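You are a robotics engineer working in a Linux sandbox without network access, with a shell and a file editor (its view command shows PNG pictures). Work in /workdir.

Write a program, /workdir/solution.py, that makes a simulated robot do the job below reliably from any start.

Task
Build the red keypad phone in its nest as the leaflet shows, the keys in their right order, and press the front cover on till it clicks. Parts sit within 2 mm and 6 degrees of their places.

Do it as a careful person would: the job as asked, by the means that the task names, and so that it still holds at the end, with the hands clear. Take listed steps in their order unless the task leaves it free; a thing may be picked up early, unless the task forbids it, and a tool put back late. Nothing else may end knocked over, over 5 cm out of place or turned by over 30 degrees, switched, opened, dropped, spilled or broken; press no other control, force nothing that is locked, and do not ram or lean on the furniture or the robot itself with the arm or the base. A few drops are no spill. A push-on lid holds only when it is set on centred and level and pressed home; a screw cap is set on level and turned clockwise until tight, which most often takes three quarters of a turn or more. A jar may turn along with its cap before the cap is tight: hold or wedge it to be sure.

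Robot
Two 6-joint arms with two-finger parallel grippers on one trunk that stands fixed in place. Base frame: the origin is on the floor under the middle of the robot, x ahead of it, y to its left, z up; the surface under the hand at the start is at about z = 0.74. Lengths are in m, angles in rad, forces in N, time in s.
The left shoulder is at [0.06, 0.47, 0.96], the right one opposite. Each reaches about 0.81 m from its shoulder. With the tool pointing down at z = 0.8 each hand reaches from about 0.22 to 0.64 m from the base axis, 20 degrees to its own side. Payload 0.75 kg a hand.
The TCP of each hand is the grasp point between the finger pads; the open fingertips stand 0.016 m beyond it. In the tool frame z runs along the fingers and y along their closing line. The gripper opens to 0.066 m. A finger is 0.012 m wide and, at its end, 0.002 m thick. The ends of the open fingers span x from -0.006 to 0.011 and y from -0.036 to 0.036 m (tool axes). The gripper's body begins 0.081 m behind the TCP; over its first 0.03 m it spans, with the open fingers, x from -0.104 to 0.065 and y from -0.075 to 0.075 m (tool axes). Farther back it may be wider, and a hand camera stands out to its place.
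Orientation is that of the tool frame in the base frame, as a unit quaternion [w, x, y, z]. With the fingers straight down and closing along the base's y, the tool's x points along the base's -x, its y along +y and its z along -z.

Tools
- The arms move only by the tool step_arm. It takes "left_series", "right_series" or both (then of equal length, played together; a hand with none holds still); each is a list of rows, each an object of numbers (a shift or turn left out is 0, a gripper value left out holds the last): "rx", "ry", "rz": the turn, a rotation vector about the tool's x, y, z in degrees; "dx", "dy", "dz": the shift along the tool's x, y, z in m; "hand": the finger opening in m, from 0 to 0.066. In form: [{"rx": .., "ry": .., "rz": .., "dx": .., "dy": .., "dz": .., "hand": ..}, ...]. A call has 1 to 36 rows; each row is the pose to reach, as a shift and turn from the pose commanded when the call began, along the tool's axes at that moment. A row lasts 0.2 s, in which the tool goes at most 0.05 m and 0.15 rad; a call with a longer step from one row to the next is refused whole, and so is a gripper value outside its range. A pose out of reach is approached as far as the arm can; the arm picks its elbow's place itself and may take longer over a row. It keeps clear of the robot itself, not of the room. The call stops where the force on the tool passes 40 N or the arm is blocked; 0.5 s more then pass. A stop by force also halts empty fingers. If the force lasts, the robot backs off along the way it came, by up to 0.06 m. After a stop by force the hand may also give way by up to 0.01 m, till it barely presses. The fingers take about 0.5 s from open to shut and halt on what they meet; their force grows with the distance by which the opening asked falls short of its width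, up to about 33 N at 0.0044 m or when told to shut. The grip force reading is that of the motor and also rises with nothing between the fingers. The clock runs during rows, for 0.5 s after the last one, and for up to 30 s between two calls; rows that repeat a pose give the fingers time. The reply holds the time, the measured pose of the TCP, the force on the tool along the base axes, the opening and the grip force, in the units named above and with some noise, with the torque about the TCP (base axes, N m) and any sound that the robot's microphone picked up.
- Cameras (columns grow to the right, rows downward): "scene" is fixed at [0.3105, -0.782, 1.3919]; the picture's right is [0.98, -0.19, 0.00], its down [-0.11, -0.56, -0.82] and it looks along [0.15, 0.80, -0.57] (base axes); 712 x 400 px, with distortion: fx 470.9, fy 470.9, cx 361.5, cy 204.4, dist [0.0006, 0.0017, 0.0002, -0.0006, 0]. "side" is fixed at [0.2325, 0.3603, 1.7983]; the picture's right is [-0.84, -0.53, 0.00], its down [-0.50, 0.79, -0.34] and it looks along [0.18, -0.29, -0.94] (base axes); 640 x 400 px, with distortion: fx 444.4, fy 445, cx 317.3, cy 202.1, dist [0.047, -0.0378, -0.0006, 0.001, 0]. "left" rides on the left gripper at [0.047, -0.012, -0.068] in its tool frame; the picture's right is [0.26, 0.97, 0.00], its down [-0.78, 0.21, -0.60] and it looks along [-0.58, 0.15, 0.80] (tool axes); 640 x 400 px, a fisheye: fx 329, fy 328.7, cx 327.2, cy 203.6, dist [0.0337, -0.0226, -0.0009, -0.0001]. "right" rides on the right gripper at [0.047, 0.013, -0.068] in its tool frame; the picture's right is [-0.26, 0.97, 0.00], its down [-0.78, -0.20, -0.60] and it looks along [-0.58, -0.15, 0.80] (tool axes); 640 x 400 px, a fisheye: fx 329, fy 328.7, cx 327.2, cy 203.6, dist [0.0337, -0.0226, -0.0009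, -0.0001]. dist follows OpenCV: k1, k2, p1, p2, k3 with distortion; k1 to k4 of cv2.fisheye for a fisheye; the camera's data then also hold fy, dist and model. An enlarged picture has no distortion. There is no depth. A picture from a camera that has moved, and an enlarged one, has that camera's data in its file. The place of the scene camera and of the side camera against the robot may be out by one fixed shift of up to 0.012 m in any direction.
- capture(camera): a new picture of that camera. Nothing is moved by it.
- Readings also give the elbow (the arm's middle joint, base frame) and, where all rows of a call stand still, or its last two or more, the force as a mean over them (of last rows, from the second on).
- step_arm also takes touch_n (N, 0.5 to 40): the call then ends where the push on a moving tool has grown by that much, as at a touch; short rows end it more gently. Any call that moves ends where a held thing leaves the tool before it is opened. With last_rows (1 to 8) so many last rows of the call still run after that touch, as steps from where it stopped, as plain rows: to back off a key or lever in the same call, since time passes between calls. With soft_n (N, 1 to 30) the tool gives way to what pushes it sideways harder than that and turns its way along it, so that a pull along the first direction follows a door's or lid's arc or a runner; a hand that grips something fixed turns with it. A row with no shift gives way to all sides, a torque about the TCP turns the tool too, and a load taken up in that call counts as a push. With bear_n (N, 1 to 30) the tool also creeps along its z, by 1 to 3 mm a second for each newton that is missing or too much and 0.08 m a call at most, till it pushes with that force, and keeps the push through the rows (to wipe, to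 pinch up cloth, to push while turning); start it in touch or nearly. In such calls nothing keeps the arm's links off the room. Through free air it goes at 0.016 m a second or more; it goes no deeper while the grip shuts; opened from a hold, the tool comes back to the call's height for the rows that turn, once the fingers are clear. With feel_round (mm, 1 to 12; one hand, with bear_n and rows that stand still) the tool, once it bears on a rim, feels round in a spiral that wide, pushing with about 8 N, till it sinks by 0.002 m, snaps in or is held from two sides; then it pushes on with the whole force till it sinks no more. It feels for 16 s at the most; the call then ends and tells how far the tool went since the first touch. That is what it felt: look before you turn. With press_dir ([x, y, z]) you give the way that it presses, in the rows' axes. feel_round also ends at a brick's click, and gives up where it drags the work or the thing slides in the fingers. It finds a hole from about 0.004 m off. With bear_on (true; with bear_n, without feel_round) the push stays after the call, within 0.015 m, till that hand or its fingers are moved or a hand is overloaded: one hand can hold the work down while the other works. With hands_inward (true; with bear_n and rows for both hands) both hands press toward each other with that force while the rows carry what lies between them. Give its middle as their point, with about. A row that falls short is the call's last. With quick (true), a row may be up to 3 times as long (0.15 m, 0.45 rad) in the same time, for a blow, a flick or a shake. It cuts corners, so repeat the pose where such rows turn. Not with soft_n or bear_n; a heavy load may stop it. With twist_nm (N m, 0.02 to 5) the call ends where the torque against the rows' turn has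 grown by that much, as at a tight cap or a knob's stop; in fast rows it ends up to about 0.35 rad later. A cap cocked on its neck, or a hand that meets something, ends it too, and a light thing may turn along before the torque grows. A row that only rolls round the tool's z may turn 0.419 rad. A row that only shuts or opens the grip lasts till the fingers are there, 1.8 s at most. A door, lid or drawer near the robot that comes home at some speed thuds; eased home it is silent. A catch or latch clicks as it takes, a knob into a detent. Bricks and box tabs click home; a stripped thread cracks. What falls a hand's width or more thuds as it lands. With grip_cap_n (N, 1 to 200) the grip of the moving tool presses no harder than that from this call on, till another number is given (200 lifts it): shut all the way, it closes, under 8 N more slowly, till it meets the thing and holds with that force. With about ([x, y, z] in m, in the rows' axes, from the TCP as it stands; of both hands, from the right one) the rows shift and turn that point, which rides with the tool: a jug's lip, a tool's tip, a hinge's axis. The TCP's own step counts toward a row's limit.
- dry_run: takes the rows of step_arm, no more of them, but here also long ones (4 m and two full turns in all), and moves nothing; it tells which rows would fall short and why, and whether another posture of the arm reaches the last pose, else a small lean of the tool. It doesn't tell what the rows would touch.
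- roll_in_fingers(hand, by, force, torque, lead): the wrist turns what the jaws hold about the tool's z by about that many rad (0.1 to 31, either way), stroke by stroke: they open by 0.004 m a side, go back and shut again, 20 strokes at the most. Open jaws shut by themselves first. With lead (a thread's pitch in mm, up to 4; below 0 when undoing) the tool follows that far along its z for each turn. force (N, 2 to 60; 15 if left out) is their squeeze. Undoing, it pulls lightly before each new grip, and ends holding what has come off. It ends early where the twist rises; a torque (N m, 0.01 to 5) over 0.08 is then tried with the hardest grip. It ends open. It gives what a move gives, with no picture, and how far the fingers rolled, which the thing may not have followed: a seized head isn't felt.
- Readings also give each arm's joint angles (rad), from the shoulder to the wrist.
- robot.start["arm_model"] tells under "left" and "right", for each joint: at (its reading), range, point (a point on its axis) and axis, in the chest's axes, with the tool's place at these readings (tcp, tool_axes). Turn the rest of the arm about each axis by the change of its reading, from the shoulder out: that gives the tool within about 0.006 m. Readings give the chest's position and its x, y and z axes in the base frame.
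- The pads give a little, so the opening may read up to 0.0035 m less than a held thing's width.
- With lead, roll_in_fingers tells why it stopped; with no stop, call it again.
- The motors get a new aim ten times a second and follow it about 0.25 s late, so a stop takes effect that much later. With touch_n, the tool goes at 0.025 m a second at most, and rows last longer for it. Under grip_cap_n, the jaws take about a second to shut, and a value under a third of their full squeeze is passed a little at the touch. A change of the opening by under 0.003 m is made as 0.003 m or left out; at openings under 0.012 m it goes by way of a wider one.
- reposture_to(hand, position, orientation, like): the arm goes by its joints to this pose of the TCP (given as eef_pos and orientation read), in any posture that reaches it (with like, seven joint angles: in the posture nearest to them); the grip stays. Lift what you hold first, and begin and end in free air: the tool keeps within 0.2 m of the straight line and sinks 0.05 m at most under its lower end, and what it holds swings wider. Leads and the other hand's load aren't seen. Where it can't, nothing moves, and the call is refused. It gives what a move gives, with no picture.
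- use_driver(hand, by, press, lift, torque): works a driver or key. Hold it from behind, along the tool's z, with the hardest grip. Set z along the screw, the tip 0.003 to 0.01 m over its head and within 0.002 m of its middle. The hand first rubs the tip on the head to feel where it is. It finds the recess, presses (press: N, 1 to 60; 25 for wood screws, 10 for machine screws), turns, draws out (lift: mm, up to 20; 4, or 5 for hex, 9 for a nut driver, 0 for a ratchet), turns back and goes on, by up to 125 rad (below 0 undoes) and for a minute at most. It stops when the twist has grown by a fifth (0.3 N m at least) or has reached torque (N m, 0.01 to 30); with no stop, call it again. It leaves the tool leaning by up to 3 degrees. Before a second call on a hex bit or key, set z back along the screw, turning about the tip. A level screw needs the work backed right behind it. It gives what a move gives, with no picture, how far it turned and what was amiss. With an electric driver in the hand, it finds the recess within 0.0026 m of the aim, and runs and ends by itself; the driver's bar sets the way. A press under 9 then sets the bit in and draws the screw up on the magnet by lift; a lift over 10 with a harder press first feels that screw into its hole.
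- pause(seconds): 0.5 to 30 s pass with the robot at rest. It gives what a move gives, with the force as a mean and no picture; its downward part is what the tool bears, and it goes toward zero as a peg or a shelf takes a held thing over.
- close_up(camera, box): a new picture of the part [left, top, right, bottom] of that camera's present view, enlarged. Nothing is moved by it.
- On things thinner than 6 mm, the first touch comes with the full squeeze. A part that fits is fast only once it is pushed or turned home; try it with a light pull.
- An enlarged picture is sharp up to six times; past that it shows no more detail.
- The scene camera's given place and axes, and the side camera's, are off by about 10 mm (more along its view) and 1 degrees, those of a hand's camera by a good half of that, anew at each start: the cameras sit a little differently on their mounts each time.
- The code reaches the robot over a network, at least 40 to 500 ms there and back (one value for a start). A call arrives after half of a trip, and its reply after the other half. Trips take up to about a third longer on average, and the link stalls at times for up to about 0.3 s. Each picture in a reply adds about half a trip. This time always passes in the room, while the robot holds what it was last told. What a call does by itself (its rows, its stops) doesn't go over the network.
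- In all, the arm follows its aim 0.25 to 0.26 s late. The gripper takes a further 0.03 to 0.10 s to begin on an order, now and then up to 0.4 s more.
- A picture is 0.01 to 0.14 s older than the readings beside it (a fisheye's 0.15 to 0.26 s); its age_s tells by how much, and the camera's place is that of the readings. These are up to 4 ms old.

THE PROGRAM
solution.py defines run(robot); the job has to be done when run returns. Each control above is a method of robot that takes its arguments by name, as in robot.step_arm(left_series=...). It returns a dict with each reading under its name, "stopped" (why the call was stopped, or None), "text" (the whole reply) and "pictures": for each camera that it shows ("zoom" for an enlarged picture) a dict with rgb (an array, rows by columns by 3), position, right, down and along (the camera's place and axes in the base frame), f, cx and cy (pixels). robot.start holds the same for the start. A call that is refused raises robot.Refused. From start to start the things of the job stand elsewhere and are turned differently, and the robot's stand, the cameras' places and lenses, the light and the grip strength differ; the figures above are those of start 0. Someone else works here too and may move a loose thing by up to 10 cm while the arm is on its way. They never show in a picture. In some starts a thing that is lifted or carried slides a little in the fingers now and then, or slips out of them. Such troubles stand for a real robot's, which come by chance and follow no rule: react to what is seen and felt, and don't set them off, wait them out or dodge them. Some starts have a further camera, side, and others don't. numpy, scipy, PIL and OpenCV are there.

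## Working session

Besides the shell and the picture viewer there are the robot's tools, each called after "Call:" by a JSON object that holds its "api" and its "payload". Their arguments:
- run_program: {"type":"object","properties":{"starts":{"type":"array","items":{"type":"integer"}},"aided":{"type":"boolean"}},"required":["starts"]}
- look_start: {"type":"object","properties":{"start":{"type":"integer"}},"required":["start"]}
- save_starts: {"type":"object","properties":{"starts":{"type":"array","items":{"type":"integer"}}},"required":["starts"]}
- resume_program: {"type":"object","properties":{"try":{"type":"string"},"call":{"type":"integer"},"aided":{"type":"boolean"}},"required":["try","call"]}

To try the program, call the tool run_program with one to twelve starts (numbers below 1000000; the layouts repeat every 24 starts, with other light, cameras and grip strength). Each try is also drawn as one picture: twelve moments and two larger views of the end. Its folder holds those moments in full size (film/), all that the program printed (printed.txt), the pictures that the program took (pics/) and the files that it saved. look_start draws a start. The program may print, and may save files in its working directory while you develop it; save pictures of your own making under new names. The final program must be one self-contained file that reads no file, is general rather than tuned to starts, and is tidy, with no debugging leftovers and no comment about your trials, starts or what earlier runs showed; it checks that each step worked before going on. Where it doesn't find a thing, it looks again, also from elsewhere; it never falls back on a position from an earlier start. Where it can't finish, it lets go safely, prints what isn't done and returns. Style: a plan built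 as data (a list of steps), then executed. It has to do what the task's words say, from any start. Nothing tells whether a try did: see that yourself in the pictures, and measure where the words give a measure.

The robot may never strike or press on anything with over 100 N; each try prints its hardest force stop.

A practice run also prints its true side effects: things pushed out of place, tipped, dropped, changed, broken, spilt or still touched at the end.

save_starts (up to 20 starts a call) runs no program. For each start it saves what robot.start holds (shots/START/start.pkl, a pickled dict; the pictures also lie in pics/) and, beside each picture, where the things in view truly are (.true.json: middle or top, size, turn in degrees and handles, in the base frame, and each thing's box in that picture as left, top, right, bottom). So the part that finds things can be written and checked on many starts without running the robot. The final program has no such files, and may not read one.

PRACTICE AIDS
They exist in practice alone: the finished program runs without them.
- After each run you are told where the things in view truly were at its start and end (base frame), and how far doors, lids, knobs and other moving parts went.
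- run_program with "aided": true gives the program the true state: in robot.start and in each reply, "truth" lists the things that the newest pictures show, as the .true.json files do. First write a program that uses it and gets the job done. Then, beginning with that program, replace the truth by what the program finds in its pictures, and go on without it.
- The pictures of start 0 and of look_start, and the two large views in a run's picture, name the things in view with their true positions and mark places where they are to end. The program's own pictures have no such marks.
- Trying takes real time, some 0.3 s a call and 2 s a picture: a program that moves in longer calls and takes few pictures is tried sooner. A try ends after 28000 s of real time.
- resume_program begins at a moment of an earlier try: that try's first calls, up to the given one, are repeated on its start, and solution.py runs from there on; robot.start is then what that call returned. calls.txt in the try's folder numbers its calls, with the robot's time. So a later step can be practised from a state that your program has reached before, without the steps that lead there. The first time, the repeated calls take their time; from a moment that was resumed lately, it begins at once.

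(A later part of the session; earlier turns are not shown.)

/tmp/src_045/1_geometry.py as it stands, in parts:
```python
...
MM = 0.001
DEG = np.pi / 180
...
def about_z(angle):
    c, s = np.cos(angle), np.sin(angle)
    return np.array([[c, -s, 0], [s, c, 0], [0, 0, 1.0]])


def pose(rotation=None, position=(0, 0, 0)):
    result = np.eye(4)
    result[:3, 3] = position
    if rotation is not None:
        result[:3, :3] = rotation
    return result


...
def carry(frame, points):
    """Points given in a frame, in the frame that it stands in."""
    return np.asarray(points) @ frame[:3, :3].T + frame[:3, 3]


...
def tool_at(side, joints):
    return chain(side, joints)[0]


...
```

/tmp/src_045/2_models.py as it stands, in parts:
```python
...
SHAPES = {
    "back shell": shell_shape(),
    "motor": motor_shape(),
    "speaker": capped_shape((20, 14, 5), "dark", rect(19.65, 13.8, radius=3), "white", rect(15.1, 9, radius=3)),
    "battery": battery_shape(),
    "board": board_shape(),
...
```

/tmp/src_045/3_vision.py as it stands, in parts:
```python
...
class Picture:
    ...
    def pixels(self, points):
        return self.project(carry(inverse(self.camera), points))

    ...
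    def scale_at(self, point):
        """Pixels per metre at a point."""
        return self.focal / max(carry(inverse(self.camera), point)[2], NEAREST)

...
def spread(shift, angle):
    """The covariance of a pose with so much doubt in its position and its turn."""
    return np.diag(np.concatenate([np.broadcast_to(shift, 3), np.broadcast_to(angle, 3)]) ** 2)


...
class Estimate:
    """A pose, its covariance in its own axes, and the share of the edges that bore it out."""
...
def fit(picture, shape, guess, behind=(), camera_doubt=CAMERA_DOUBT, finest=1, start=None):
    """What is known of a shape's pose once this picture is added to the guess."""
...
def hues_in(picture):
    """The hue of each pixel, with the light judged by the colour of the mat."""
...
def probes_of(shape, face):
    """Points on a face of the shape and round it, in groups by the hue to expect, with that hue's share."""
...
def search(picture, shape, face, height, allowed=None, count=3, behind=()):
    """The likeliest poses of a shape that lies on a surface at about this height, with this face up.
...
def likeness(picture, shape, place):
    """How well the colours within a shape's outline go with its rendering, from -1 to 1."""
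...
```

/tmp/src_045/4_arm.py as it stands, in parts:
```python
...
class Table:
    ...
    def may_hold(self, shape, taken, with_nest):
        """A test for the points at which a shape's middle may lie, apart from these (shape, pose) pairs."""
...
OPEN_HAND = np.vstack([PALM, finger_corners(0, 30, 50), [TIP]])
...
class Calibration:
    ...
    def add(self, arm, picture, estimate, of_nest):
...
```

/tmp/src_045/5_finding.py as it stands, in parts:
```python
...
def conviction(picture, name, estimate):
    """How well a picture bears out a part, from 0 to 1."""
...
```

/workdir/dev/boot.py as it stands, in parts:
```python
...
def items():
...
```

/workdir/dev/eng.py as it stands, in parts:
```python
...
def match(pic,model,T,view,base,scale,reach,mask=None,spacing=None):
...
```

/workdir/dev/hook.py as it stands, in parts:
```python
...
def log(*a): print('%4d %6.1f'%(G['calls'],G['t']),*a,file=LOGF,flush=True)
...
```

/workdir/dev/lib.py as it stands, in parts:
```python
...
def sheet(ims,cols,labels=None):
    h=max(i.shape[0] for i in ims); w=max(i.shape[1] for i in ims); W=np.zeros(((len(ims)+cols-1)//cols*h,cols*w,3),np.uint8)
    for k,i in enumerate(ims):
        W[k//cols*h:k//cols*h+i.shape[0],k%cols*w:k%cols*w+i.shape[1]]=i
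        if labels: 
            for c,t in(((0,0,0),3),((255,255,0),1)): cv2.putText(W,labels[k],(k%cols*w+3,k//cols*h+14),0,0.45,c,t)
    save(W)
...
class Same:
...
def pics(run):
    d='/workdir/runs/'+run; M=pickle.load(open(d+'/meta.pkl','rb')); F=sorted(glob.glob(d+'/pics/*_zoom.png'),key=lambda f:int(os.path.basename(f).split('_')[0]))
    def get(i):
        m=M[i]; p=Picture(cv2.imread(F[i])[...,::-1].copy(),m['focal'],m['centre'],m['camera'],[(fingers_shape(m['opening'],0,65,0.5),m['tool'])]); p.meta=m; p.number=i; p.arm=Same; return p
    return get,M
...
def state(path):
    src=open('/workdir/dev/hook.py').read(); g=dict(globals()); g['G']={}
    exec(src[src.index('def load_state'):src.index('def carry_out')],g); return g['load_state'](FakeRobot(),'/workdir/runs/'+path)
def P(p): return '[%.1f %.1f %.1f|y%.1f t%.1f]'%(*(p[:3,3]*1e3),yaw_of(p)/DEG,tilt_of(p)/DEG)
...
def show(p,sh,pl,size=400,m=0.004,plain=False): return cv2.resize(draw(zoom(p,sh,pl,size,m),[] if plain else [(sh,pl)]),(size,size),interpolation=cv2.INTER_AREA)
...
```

```bash
cd /workdir/dev; export OMP_NUM_THREADS=1 OPENBLAS_NUM_THREADS=1; cat > q2.py <<'E'
import re,glob,numpy as np
n=0
for f in sorted(glob.glob('/workdir/runs/0[34]*/log.txt')):
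    L=open(f).read().split('\n'); 
    if sum('=====' in l for l in L)<7: continue
    n+=1; first={}; handled=set()
    for l in L:
        m=re.search(r'inspect (.*?) (True|False) pic \d+ \[(\S+) (\S+) ',l)
        if m:
            name=m[1]; p=np.array([float(m[3]),float(m[4])]); cur=name
            first.setdefault(name,p)
            if m[2]=='True' and name not in handled:
                d=np.linalg.norm(p-first[name])
                if d>20: print(f.split('/')[3],name,first[name],p,'moved %.0f'%d,'reach %.0f'%min(np.hypot(p[0]-60,p[1]-s) for s in(470,-470)))
        if ' grip 0.0' in l and first: handled.add(cur)
print(n)
E
python q2.py | awk '!s[$2 $3 $4]++' | head -50; cat > q3.py <<'E'
from lib import *
r='046_start418'; w=state(r+'/state_0.pkl'); get,M=pics(r); tgt=np.array([0.627,0.134,0.745]); ims=[]
for i in range(20,43):
    p=get(i); c=p.pixels(tgt)
    if (c>0).all() and (c<p.size).all():
        allowed=w.table.may_hold(SHAPES['battery'],[],False)
        g=search(p,SHAPES['battery'],'top',w.table.height+0.004,allowed,3,())
        print(i,c,[(P(e.pose),round(e.score,2)) for e in g])
        s=fit(p,SHAPES['battery'],Estimate(pose(about_z(-87*DEG),[0.627,0.133,0.742]),spread(4*MM,5*DEG)))
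        print('   ',P(s.pose),s.score,likeness(p,SHAPES['battery'],s.pose),conviction(p,'battery',s)); ims.append(show(p,SHAPES['battery'],s.pose,300,0.02,True))
sheet(ims,4)
E
python q3.py
```

```text
033_start12 row 456 [ 680.2 -215.7] [ 689.4 -310. ] moved 95 reach 649
033_start16 call row [ 601.5 -223.5] [ 515.6 -236.3] moved 87 reach 512
033_start19 row *0# [ 550.9 -155.6] [642.5 347.5] moved 511 reach 595
033_start21 back shell [342.4  63.2] [335.4 145.6] moved 83 reach 426
033_start22 back shell [387.6 167. ] [309.5 217.3] moved 93 reach 355
034_start2 back shell [344.5 218.7] [256.2 256.2] moved 96 reach 290
034_start5 board [620.5 470. ] [627.4 568.6] moved 99 reach 576
034_start7 back shell [358.2  78. ] [403.8 155.7] moved 90 reach 466
034_start8 board [672.8 333.4] [758.1 378.7] moved 97 reach 704
037_start25 battery [664.2 223.7] [624.5 160.3] moved 75 reach 644
037_start29 board [620.3 470. ] [575.7 524.2] moved 70 reach 519
037_start30 row 123 [464.9 -64.4] [411.  -41.2] moved 59 reach 554
040_start43 front cover [ 586.  -322.6] [ 671.8 -319.9] moved 86 reach 630
043_start48 back shell [375.   85.3] [363.1 176.2] moved 92 reach 422
043_start55 back shell [357.9  78.5] [348.1 135. ] moved 57 reach 442
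045_start78 back shell [408.8 143.4] [346.8 135.2] moved 63 reach 441
045_start82 earpiece [494.6 350. ] [446.5 410.3] moved 77 reach 391
046_start409 display [665.4 -80.1] [689.5 -41.3] moved 46 reach 762
046_start410 row 789 [669.4 -94.5] [669.  -30.8] moved 64 reach 751
046_start412 battery [572.1 330.9] [543.  339.9] moved 30 reach 500
046_start414 row 789 [ 462.7 -128.8] [ 418.7 -157.6] moved 53 reach 476
046_start419 back shell [569.2 204. ] [504.2 209.3] moved 65 reach 515
82
21 [ 40.72 345.47] []
    [630.0 133.8 741.8|y-87.0 t0.8] 0.9463876453916515 0.9608291387557983 0.9093168262507885
31 [318.8  327.35] []
    [629.6 133.1 743.8|y-87.5 t2.2] 0.9021449136946333 0.8859641551971436 0.7992680563268658
```

View /workdir/dev/v.png

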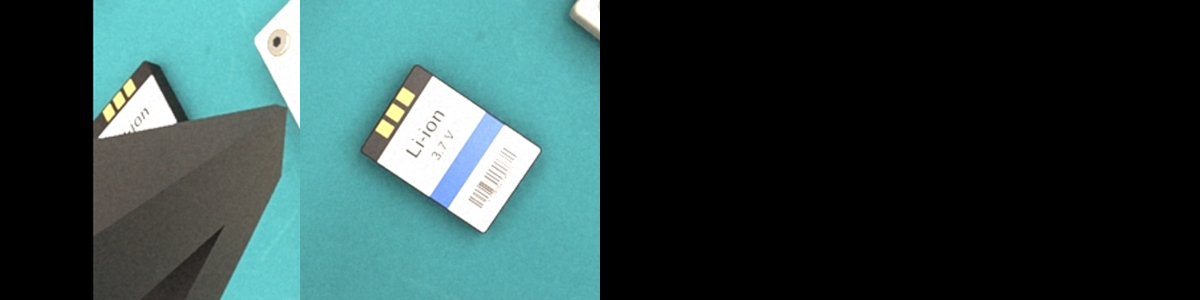

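```bash
cd /workdir; sed -n '/^def hues_in/,$p' src/3_vision.py; grep -n 'def hues_in' src/*.py
```

```text
def hues_in(picture):
    """The hue of each pixel, with the light judged by the colour of the mat."""
    if picture.hues is None:
        red, green, blue = sample = picture.rgb[::4, ::4].reshape(-1, 3).T.astype(float)
        mat = (green > 1.5 * red) & (blue > 1.5 * red) & (np.abs(green - blue) < 0.2 * green) & (green > 60)
        gain = np.array(COLOURS["mat"]) / np.median(sample[:, mat], axis=1) if mat.mean() > 0.02 else np.ones(3)
        rgb = cv2.GaussianBlur(picture.rgb, (3, 3), 0.6) * gain.astype(np.float32)
        picture.hues = HUE_TABLE[tuple(np.moveaxis(np.minimum(rgb, 255).astype(np.uint8) // 4, -1, 0))]
    return picture.hues


def hidden_in(picture):
    return render(picture, [])[0][::OVERSAMPLE, ::OVERSAMPLE] == HIDDEN


def familiar_in(picture, scene):
    """The pixels that have the hue which these (shape, pose) pairs give them."""
    canvas, colours, _ = render(picture, scene)
    canvas = canvas[::OVERSAMPLE, ::OVERSAMPLE]
    return (canvas > HIDDEN) & (hue_of(colours)[canvas] == hues_in(picture))


def with_ink(hues, rgb, scale):
    """The hues, with a spot of ink for each small dark mark that white encloses."""
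    light, hues = np.uint8(rgb[..., 0]), hues.copy()
    brightest = cv2.dilate(light, np.ones((int(4 * MM * scale) | 1,) * 2, np.uint8))
    stats = cv2.connectedComponentsWithStats(np.uint8((light < 0.7 * brightest) | (brightest < 100)), connectivity=4)[2]
    for left, top, width, height, _ in stats[1:]:
        if 1.7 * MM < max(width, height) / scale < 7.5 * MM:
            cv2.circle(hues, (int(left + width // 2), int(top + height // 2)), int(3.2 * MM * scale), INK, -1)
    return hues


def hue_shares(hues, reduction):
    """How much of each hue there is about each pixel of a smaller picture."""
    return np.array([cv2.GaussianBlur(cv2.resize((hues == hue).astype(np.float32), None, fx=1 / reduction,
                                                 fy=1 / reduction, interpolation=cv2.INTER_AREA), (0, 0), 1.1)
                     for hue in range(INK + 1)])


@functools.cache
def probes_of(shape, face):
    """Points on a face of the shape and round it, in groups by the hue to expect, with that hue's share."""
    extent = np.abs(FACES[face] @ shape.size)
    grain = float(np.clip(shape.radius / 14, 0.55 * MM, 3 * MM))
    count = 4 * (int(extent[:2].max() / grain) + 12)
    to_face = pose(FACES[face], -FACES[face] @ shape.middle - UP * extent[2] / 2)
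    view = Picture(np.zeros((count, count, 3)), 4 / grain, np.full(2, (count - 1) / 2), pose(about_x(np.pi), UP))
    canvas, colours, _ = render(view, [(shape, to_face)])
    hues = hue_of(colours)[canvas]
    hues = with_ink(hues, colours[canvas], 4 * OVERSAMPLE / grain) if shape.lettered else hues
    shares = hue_shares(hues, 4 * OVERSAMPLE)
    x, y = (np.mgrid[:count // 4, :count // 4][::-1] - (count / 4 - 1) / 2) * grain * np.array([1, -1])[:, None, None]
    outside = np.maximum(np.abs(x) - extent[0] / 2, np.abs(y) - extent[1] / 2) / grain
    groups = []
    for hue, share in enumerate(shares):
        chosen = (outside > 1.5) & (outside < 3) if hue == MAT else share > max(0.6 * share.max(), 0.12)
        points = np.column_stack([x[chosen], y[chosen], np.zeros(chosen.sum())])
        if len(points):
            order = [0]
            while len(order) < min(len(points), 20):
                order.append(np.linalg.norm(points[:, None] - points[order], axis=2).min(axis=1).argmax())
            groups.append((hue, points[order], share[chosen][order], share[outside < 0].sum()))
    return to_face, grain, groups


def search(picture, shape, face, height, allowed=None, count=3, behind=()):
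    """The likeliest poses of a shape that lies on a surface at about this height, with this face up.

    What the known things behind it account for counts less as the shape, and more as its surroundings.
    """
    to_face, grain, groups = probes_of(shape, face)
    level, eye = height - carry(to_face, shape.corners)[:, 2].min(), picture.camera[:3, 3]
    aim = picture.camera[:3, :3] @ np.append((picture.size / 2 - picture.centre) / picture.focal, 1)
    middle = eye + aim * (level - eye[2]) / min(aim[2], -0.3)
    reduction = max(picture.scale_at(middle) * grain, 1.0)
    hues = with_ink(hues_in(picture), picture.rgb, picture.scale_at(middle)) if shape.lettered else hues_in(picture)
    shares = hue_shares(hues, reduction)
    unseen, familiar = (cv2.resize(np.float32(mask), shares.shape[:0:-1], interpolation=cv2.INTER_AREA)
                        for mask in (hidden_in(picture), familiar_in(picture, behind)))
    shares[:INK] *= 1 - 0.55 * familiar
    shares[MAT] = 0.4 + 0.6 * np.minimum(shares[MAT] + familiar, 1)
    shares = np.pad(shares * (1 - unseen), ((0, 0), (1, 1), (1, 1)))
    unseen = np.pad(unseen, 1, constant_values=1)
    to_camera = inverse(picture.camera)

    def cells(seen):
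        index = np.clip((picture.project(seen) + 0.5) / reduction + 1, 0, np.array(unseen.shape[::-1]) - 1)
        return index[..., 1].astype(np.int32) * unseen.shape[1] + index[..., 0].astype(np.int32)

    def scores(rotations, positions, probes):
        rotations = (to_camera[:3, :3] @ rotations).astype(np.float32).transpose(0, 2, 1)
        positions = carry(to_camera, positions).astype(np.float32)[:, None]
        total = 1.0
        for hue, points, wanted, _ in groups:
            index = cells(points[:probes].astype(np.float32) @ rotations + positions)
            met = np.minimum(shares[hue].take(index) / wanted[:probes], 1) + 0.45 * unseen.take(index)
            total = total * (0.03 + np.minimum(met, 1).mean(axis=1))
        return total ** (1 / len(groups))

    reach = 1.6 * (eye[2] - level)
    grid = np.mgrid[-reach:reach:1.5 * grain, -reach:reach:1.5 * grain].reshape(2, -1).T
    spots = np.column_stack([grid + middle[:2], np.full(len(grid), level)])
    spots = spots[picture.shows(picture.pixels(spots)) & (np.linalg.norm(grid, axis=1) <= reach)]
    spots = spots[allowed(spots)] if allowed else spots
    window = (int(2 * shape.radius / grain) | 1,) * 2
    for hue, _, _, amount in groups[1:]:
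        possible = shares[hue] + 0.2 * unseen * min(amount / window[0] ** 2, 1)
        around = cv2.boxFilter(possible, -1, window, normalize=False)
        spots = spots[around.take(cells(carry(to_camera, spots))) > 0.25 * amount]
    if not len(spots):
        return []
    turns = np.array([about_z(yaw) for yaw in np.arange(0, 360, 12) * DEG])
    table = np.array([scores(rotation[None], spots, 7) for rotation in turns])
    best = np.argsort(-table, axis=None)[:150 * count]
    best = best[table.take(best) > 0.45]
    rotations, positions = turns[best // len(spots)], spots[best % len(spots)]
    found = []
    while len(found) < 2 * count and len(positions):
        rotation, position = rotations[0], positions[0]
        apart = np.linalg.norm(positions - position, axis=1) > 4 * grain
        apart |= np.abs(rotations[:, :, 0] @ rotation[:, 0]) < 0.85
        rotations, positions = rotations[apart], positions[apart]
        found.append(polish(scores, rotation, position, grain, eye))
    found.sort(key=lambda candidate: -candidate[0])
    doubt = spread(np.array([grain, grain, 6 * MM]), np.array([15, 15, 7]) * DEG)
    doubt = np.kron(np.eye(2), FACES[face].T) @ doubt @ np.kron(np.eye(2), FACES[face])
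    return [Estimate(place @ to_face, doubt, score) for score, place in found[:count]]


def polish(scores, rotation, position, grain, eye):
    """Improve a rough pose by trying others about it, tilted ones too."""
    change = np.zeros(6)
    steps = np.array([grain, grain, 0.02, 14 * DEG, 14 * DEG, 6 * DEG])
    for _ in range(4):
        tries = change + CHANCE.normal(size=(160, 6)) * steps
        tries[:, 2] = np.clip(tries[:, 2], -0.03, 0.1)
        rotations = Rotation.from_rotvec(tries[:, 3:]).as_matrix() @ rotation
        positions = position + tries[:, :3] * (1, 1, 0) + (eye - position) * tries[:, 2:3]
        results = scores(rotations, positions, None) * (1 - 0.15 * (tries[:, 3:5] ** 2).sum(axis=1))
        order = np.argsort(-results)
        change, steps = tries[order[:12]].mean(axis=0), 0.5 * steps + 0.4 * tries[order[:12]].std(axis=0)
    return float(results[order[0]]), pose(turn(change[3:]) @ rotation, position + change[:3] * (1, 1, 0)
                                          + (eye - position) * change[2])


def turned_round(estimate, shape):
    """The same estimate with the shape's ends exchanged, about its axis that is nearest to upright."""
    half_turn = np.diag(np.where(np.arange(3) == np.abs(estimate.pose[2, :3]).argmax(), 1.0, -1.0))
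    return Estimate(estimate.pose @ turned_about(shape.middle, half_turn), estimate.covariance)


def likeness(picture, shape, place):
    """How well the colours within a shape's outline go with its rendering, from -1 to 1."""
    reduction = max(int(picture.scale_at(place[:3, 3]) * shape.radius / 90), 1)
    part = picture.cut_out(carry(place, shape.corners), reduction)
    canvas, colours, first = render(part, [(shape, place)])
    if shape.mirrors.any():
        colours[first:][shape.mirrors] = np.median(part.rgb[canvas[::OVERSAMPLE, ::OVERSAMPLE] < first], axis=0)
    drawn = cv2.GaussianBlur(cv2.resize(colours[canvas], tuple(part.size), interpolation=cv2.INTER_AREA), (0, 0), 0.9)
    within = cv2.erode(np.uint8(canvas >= first), np.ones((5, 5), np.uint8))[::OVERSAMPLE, ::OVERSAMPLE] > 0
    if within.sum() < 12:
        return 0.0
    drawn, shown = drawn[within] - drawn[within].mean(axis=0), part.rgb[within] - part.rgb[within].mean(axis=0)
    return float((drawn * shown).sum() / np.sqrt((drawn ** 2 + 4).sum() * (shown ** 2 + 4).sum()))


def standing_out(picture, shape, place):
    """How far the hues within a shape's outline are its own, and those round it are others."""
    canvas, colours, first = render(picture, [(shape, place)])
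    canvas, hues = canvas[::OVERSAMPLE, ::OVERSAMPLE], hues_in(picture)
    own = canvas >= first
    distance = cv2.distanceTransform(np.uint8(~own), cv2.DIST_L2, 3) / picture.scale_at(place[:3, 3])
    around = (distance > 0.7 * MM) & (distance < 2.5 * MM) & (canvas != HIDDEN)
    if not own.any() or not around.any():
        return 0.0
    expected, mirroring = hue_of(colours)[canvas[own]], shape.mirrors[canvas[own] - first]
    commonest = np.bincount(expected, ~mirroring).argmax()
    expected[mirroring] = np.bincount(hues[around]).argmax()
    return float((hues[own] == expected).mean() * (hues[around] != commonest).mean())


def recognise(picture, shapes, guess, behind=()):
    """Which of these shapes of one size lies near the guess, and which way round: its key and its estimate."""
    first = next(iter(shapes.values()))
    rough = int(np.clip(picture.scale_at(guess.pose[:3, 3]) * first.radius / 70, 1, 3))
    best = max((fit(picture, first, way, behind, finest=rough) for way in (guess, turned_round(guess, first))),
               key=lambda estimate: estimate.score)
    for _ in range(2):
        tests = (likeness,) if tilt_of(best.pose) < 50 * DEG else (likeness, standing_out)
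        key, way = max(itertools.product(shapes, (best, turned_round(best, first))),
                       key=lambda choice: sum(test(picture, shapes[choice[0]], choice[1].pose) for test in tests))
        best = fit(picture, shapes[key], Estimate(way.pose, guess.covariance), behind,
                   start=way.loosened(0.7 * MM, 2 * DEG))
        if best.score < 0.25:
            break
    return key, best
src/3_vision.py:298:def hues_in(picture):
```

```bash
cd /workdir/dev; export OMP_NUM_THREADS=1 OPENBLAS_NUM_THREADS=1; sed -n '/^def hue_of/,/^def hues_in/p' ../src/3_vision.py; cat > q3.py <<'E'
from lib import *
r='046_start418'; w=state(r+'/state_0.pkl'); get,M=pics(r); tgt=np.array([0.627,0.134,0.745]); ims=[]
p=get(31); sh=SHAPES['battery']
print([(g[0],len(g[1]),round(g[3])) for g in probes_of(sh,'top')[2]])
h=hues_in(p); c=p.pixels(tgt).astype(int); sub=h[c[1]-70:c[1]+70,c[0]-70:c[0]+70]; print(np.bincount(sub.ravel()))
rgb=p.rgb[c[1]-70:c[1]+70,c[0]-70:c[0]+70]
for k in np.unique(sub): print(k,np.median(rgb[sub==k],axis=0))
print(w.table.may_hold(sh,[],False)(tgt), search(p,sh,'top',0.746,None,3,()))
print(p.rgb[c[1],c[0]-20:c[0]+30:3])
pal=np.array([[0,140,140],[255,0,0],[255,255,255],[0,0,0],[0,0,255],[0,255,0],[255,255,0],[128,128,128],[255,0,255],[255,128,0]],np.uint8)
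sheet([cv2.resize(np.uint8(rgb),(420,420)),cv2.resize(pal[sub],(420,420))],2)
E
python q3.py
```

```text
def hue_of(rgb):
    """The number of the nearest hue, for colours as they are in neutral light."""
    rgb = np.asarray(rgb, np.float32)
    light = rgb.max(axis=-1)
    red = (rgb[..., 0] - rgb[..., 1]) / (light + 30)
    yellow = ((rgb[..., 0] + rgb[..., 1]) / 2 - rgb[..., 2]) / (light + 30)
    hue = np.argmin([(red - a) ** 2 + (yellow - b) ** 2 for a, b in HUES.values()], axis=0)
    return np.where((hue == WHITE) | (hue == DARK), np.where(light > 112, WHITE, DARK),
                    np.where(light < 45, DARK, hue)).astype(np.uint8)


HUE_TABLE = hue_of(np.moveaxis(np.mgrid[2:256:4, 2:256:4, 2:256:4], 0, -1))


def hues_in(picture):
[(0, 20, 24), (1, 20, 225), (4, 20, 52), (5, 20, 12), (6, 20, 32)]
[10503  6963     0    22  1172    40   900]
0 [ 84. 168. 169.]
1 [255. 255. 254.]
3 [63. 91. 87.]
4 [148. 185. 254.]
5 [255. 255. 159.]
6 [104.  98.  90.]
True []
[[250 250 251]
 [254 251 255]
 [255 253 253]
 [255 255 255]
 [255 254 254]
 [255 255 255]
 [255 255 254]
 [253 255 255]
 [150 187 252]
 [152 188 255]
 [153 190 254]
 [151 187 255]
 [153 188 254]
 [160 196 255]
 [233 247 255]
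 [255 255 255]
 [255 255 255]]
```

```bash
cd /workdir/dev; export OMP_NUM_THREADS=1 OPENBLAS_NUM_THREADS=1; grep -n -A6 '^HUES' ../src/3_vision.py; grep -n '^MAT' ../src/3_vision.py;  grep -n -B1 -A12 '"battery"' ../src/2_models.py | head -40; grep -n -A8 '^COLOURS' ../src/2_models.py; cat >> q3.py <<'E'
to_face, grain, groups = probes_of(sh,'top'); print(grain, p.scale_at(tgt)*grain)
E
python q3.py | tail -1
```

```text
276:HUES = {"mat": (-0.46, -0.245), "white": (-0.01, 0.02), "red": (0.52, 0.26), "green": (-0.42, 0.06),
277-        "blue": (-0.21, -0.47), "yellow": (0.12, 0.42), "dark": (-0.07, -0.06)}
278-MAT, WHITE, DARK = (list(HUES).index(name) for name in ("mat", "white", "dark"))
279-INK = len(HUES)
280-FACES = {"top": np.eye(3), "near side": about_x(-np.pi / 2), "far side": about_x(np.pi / 2), "foot": about_x(np.pi)}
281-CHANCE = np.random.default_rng(1)
282-
278:MAT, WHITE, DARK = (list(HUES).index(name) for name in ("mat", "white", "dark"))
283-    "speaker": capped_shape((20, 14, 5), "dark", rect(19.65, 13.8, radius=3), "white", rect(15.1, 9, radius=3)),
284:    "battery": battery_shape(),
285-    "board": board_shape(),
286-    "earpiece": capped_shape((14, 6, 3.5), "dark", rect(13.6, 5.7, radius=1), "yellow", rect(12.7, 4.9, radius=0.6)),
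287-    "display": display_shape(),
288-    "key frame": frame_shape(),
289-    "call row": row_shape(("call", "OK", "end")),
290-    "row 123": row_shape("123"),
291-    "row 456": row_shape("456"),
292-    "row 789": row_shape("789"),
293-    "row *0#": row_shape("*0#"),
294-    "front cover": cover_shape()}
5:COLOURS = {"mat": (66, 150, 153), "white": (228, 226, 212), "dark": (52, 52, 54), "red": (185, 48, 52),
6-           "green": (52, 130, 72), "blue": (62, 105, 200), "yellow": (232, 180, 60),
7-           "grey": (170, 170, 165), "navy": (35, 48, 66)}
8-CORNERS = ((1, 1), (-1, 1), (-1, -1), (1, -1))
9-WALL_SHADE, MIRROR_SHADE = 0.62, 0.88
10-
11-
12-def rect(width, length, x=0.0, y=0.0, radius=0.0):
13-    arc = np.linspace(0, 1, 5) if radius else [0]
0.002168374849926995 4.918221796804283
```

View /workdir/dev/v.png

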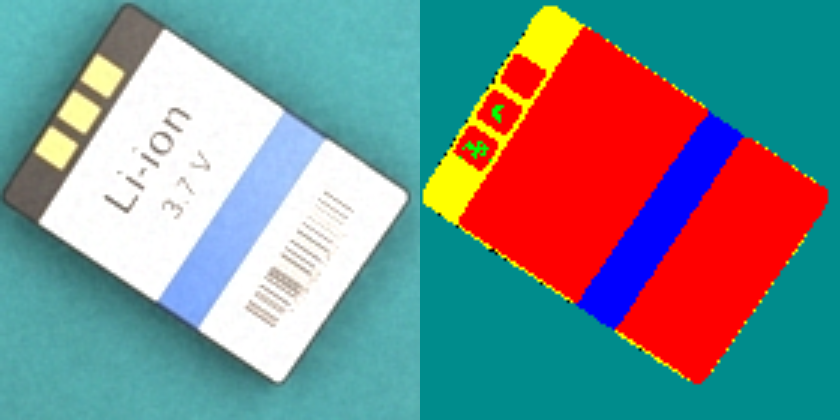

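```bash
cd /workdir/dev; export OMP_NUM_THREADS=1 OPENBLAS_NUM_THREADS=1; sed -n '/^def cover_shape/,/^def /p' ../src/2_models.py; cat > q4.py <<'E'
from lib import *
import re
print(SHAPES['front cover'].size,{n:s.size*1e3 for n,s in SHAPES.items() if n in('display','row 123','battery','board','key frame')})
for f in sorted(glob.glob('/workdir/runs/046*/calls.log')):
    o=[]
    for l in open(f):
        m=re.match(r'\s*(\d+)\s+\S+ l (\S+)\s+n\d+ aim (\[.*?\]) r-a (\[.*?\])',l)
        if m:
            q=(np.array(eval(m[3]))+eval(m[4]))*DEG; y=carry(tool_at('left',q),OPEN_HAND)[:,1].max()
            o.append((round(y,3),int(m[1]),round(q[0]/DEG)))
    print(f.split('/')[3],[(float(a),b,c) for a,b,c in sorted(o)[::-1][:6]])
for wst in(0.25,0.1,0):
    print(wst,max(carry(tool_at('left',np.array([wst,-0.55,2.25,0,1.3,r])),OPEN_HAND)[:,1].max() for r in np.linspace(-1.5,1.5,13)))
E
python q4.py; sed -n '/^def shifted/,/^def /p;/^def turned_about/,/^def /p' ../src/1_geometry.py; sed -n '/^class Estimate/,/^def /p' ../src/*.py
```

```text
def cover_shape():
    outline, inside = rect(56, 124.1, radius=6), rect(52.8, 120.8, radius=4.4)
    keys, lens, window = span(-21.8, 21.8, -52, 3.8), span(-22, 22, 11, 45), span(-20.2, 20.2, 15.1, 43)
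    return Shape((56, 124, 8), [
        Slab("red", 0, 7.6, outline, (inside,), trust=0.35),
        Slab("dark", 0, 7.6, inside, (inside * 0.99,), trust=0),
        Slab("red", 7.6, 8, outline, (keys, window), rect(55.4, 123.5, radius=5.7), trust=0.35),
        print_on("red", 8, span(-24, 24, -54.5, 5.5), holes=(keys,)),
        print_on("dark", 8, span(-24.3, 24.2, 6.7, 46.5), holes=(lens,)),
        print_on("dark", 8, lens, holes=(window,), trust=0.3),
        *(print_on("dark", 8, rect(11.3, 0.9, 0, 52.3 + a * 1.8)) for a in (-1, 0, 1))])


def battery_shape():
[0.06 0.12 0.01] {'battery': array([34. , 50. ,  5.5]), 'board': array([ 50. , 118. ,   1.2]), 'display': array([42. , 34. ,  3.5]), 'key frame': array([49. , 64. ,  2.4]), 'row 123': array([41. ,  9. ,  6.2])}
046_start408 [(0.64, 342, 12), (0.64, 341, 12), (0.639, 349, 12), (0.639, 348, 12), (0.639, 347, 12), (0.639, 343, 12)]
046_start409 [(0.63, 771, 13), (0.63, 113, 14), (0.629, 862, 13), (0.629, 590, 13), (0.628, 438, 13), (0.624, 1, 14)]
046_start410 [(0.63, 110, 13), (0.629, 1044, 13), (0.629, 614, 13), (0.629, 496, 13), (0.628, 1306, 13), (0.628, 886, 13)]
046_start411 [(0.629, 963, 15), (0.629, 575, 15), (0.628, 870, 15), (0.628, 828, 14), (0.628, 646, 14), (0.619, 1, 14)]
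046_start412 [(0.625, 587, 16), (0.624, 965, 16), (0.624, 717, 16), (0.624, 672, 16), (0.624, 463, 16), (0.623, 897, 16)]
046_start413 [(0.631, 871, 15), (0.631, 121, 15), (0.63, 481, 14), (0.628, 721, 14), (0.628, 627, 14), (0.628, 555, 14)]
046_start414 [(0.629, 984, 14), (0.629, 839, 14), (0.629, 764, 15), (0.628, 1296, 14), (0.628, 906, 14), (0.628, 694, 14)]
046_start415 [(0.628, 603, 13), (0.627, 967, 13), (0.627, 836, 12), (0.627, 727, 13), (0.627, 648, 12), (0.627, 396, 13)]
046_start416 [(0.629, 626, 15), (0.628, 832, 15), (0.628, 747, 15), (0.628, 585, 15), (0.628, 461, 15), (0.628, 392, 15)]
046_start417 [(0.632, 1152, 16), (0.63, 866, 16), (0.629, 622, 15), (0.629, 1, 14), (0.628, 958, 15), (0.628, 785, 15)]
046_start418 [(0.672, 277, 25), (0.67, 276, 25), (0.67, 275, 24), (0.664, 274, 23), (0.659, 273, 21), (0.656, 272, 19)]
046_start419 [(0.631, 108, 14), (0.63, 419, 14), (0.629, 886, 14), (0.629, 654, 14), (0.627, 729, 14), (0.627, 528, 14)]
0.25 0.6312823516156635
0.1 0.5999699308641574
0 0.5797306830968153
def shifted(frame, shift):
    return pose(frame[:3, :3], frame[:3, 3] + shift)


def turned_about(point, rotation):
def turned_about(point, rotation):
    return pose(rotation, point - rotation @ point)


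def twist(numbers):
class Estimate:
    """A pose, its covariance in its own axes, and the share of the edges that bore it out."""
    pose: np.ndarray
    covariance: np.ndarray
    score: float = 0.0

    def moved(self, frame):
        return Estimate(frame @ self.pose, self.covariance, self.score)

    def loosened(self, shift, angle):
        return Estimate(self.pose, self.covariance + spread(shift, angle), self.score)


def fused(first, second):
```

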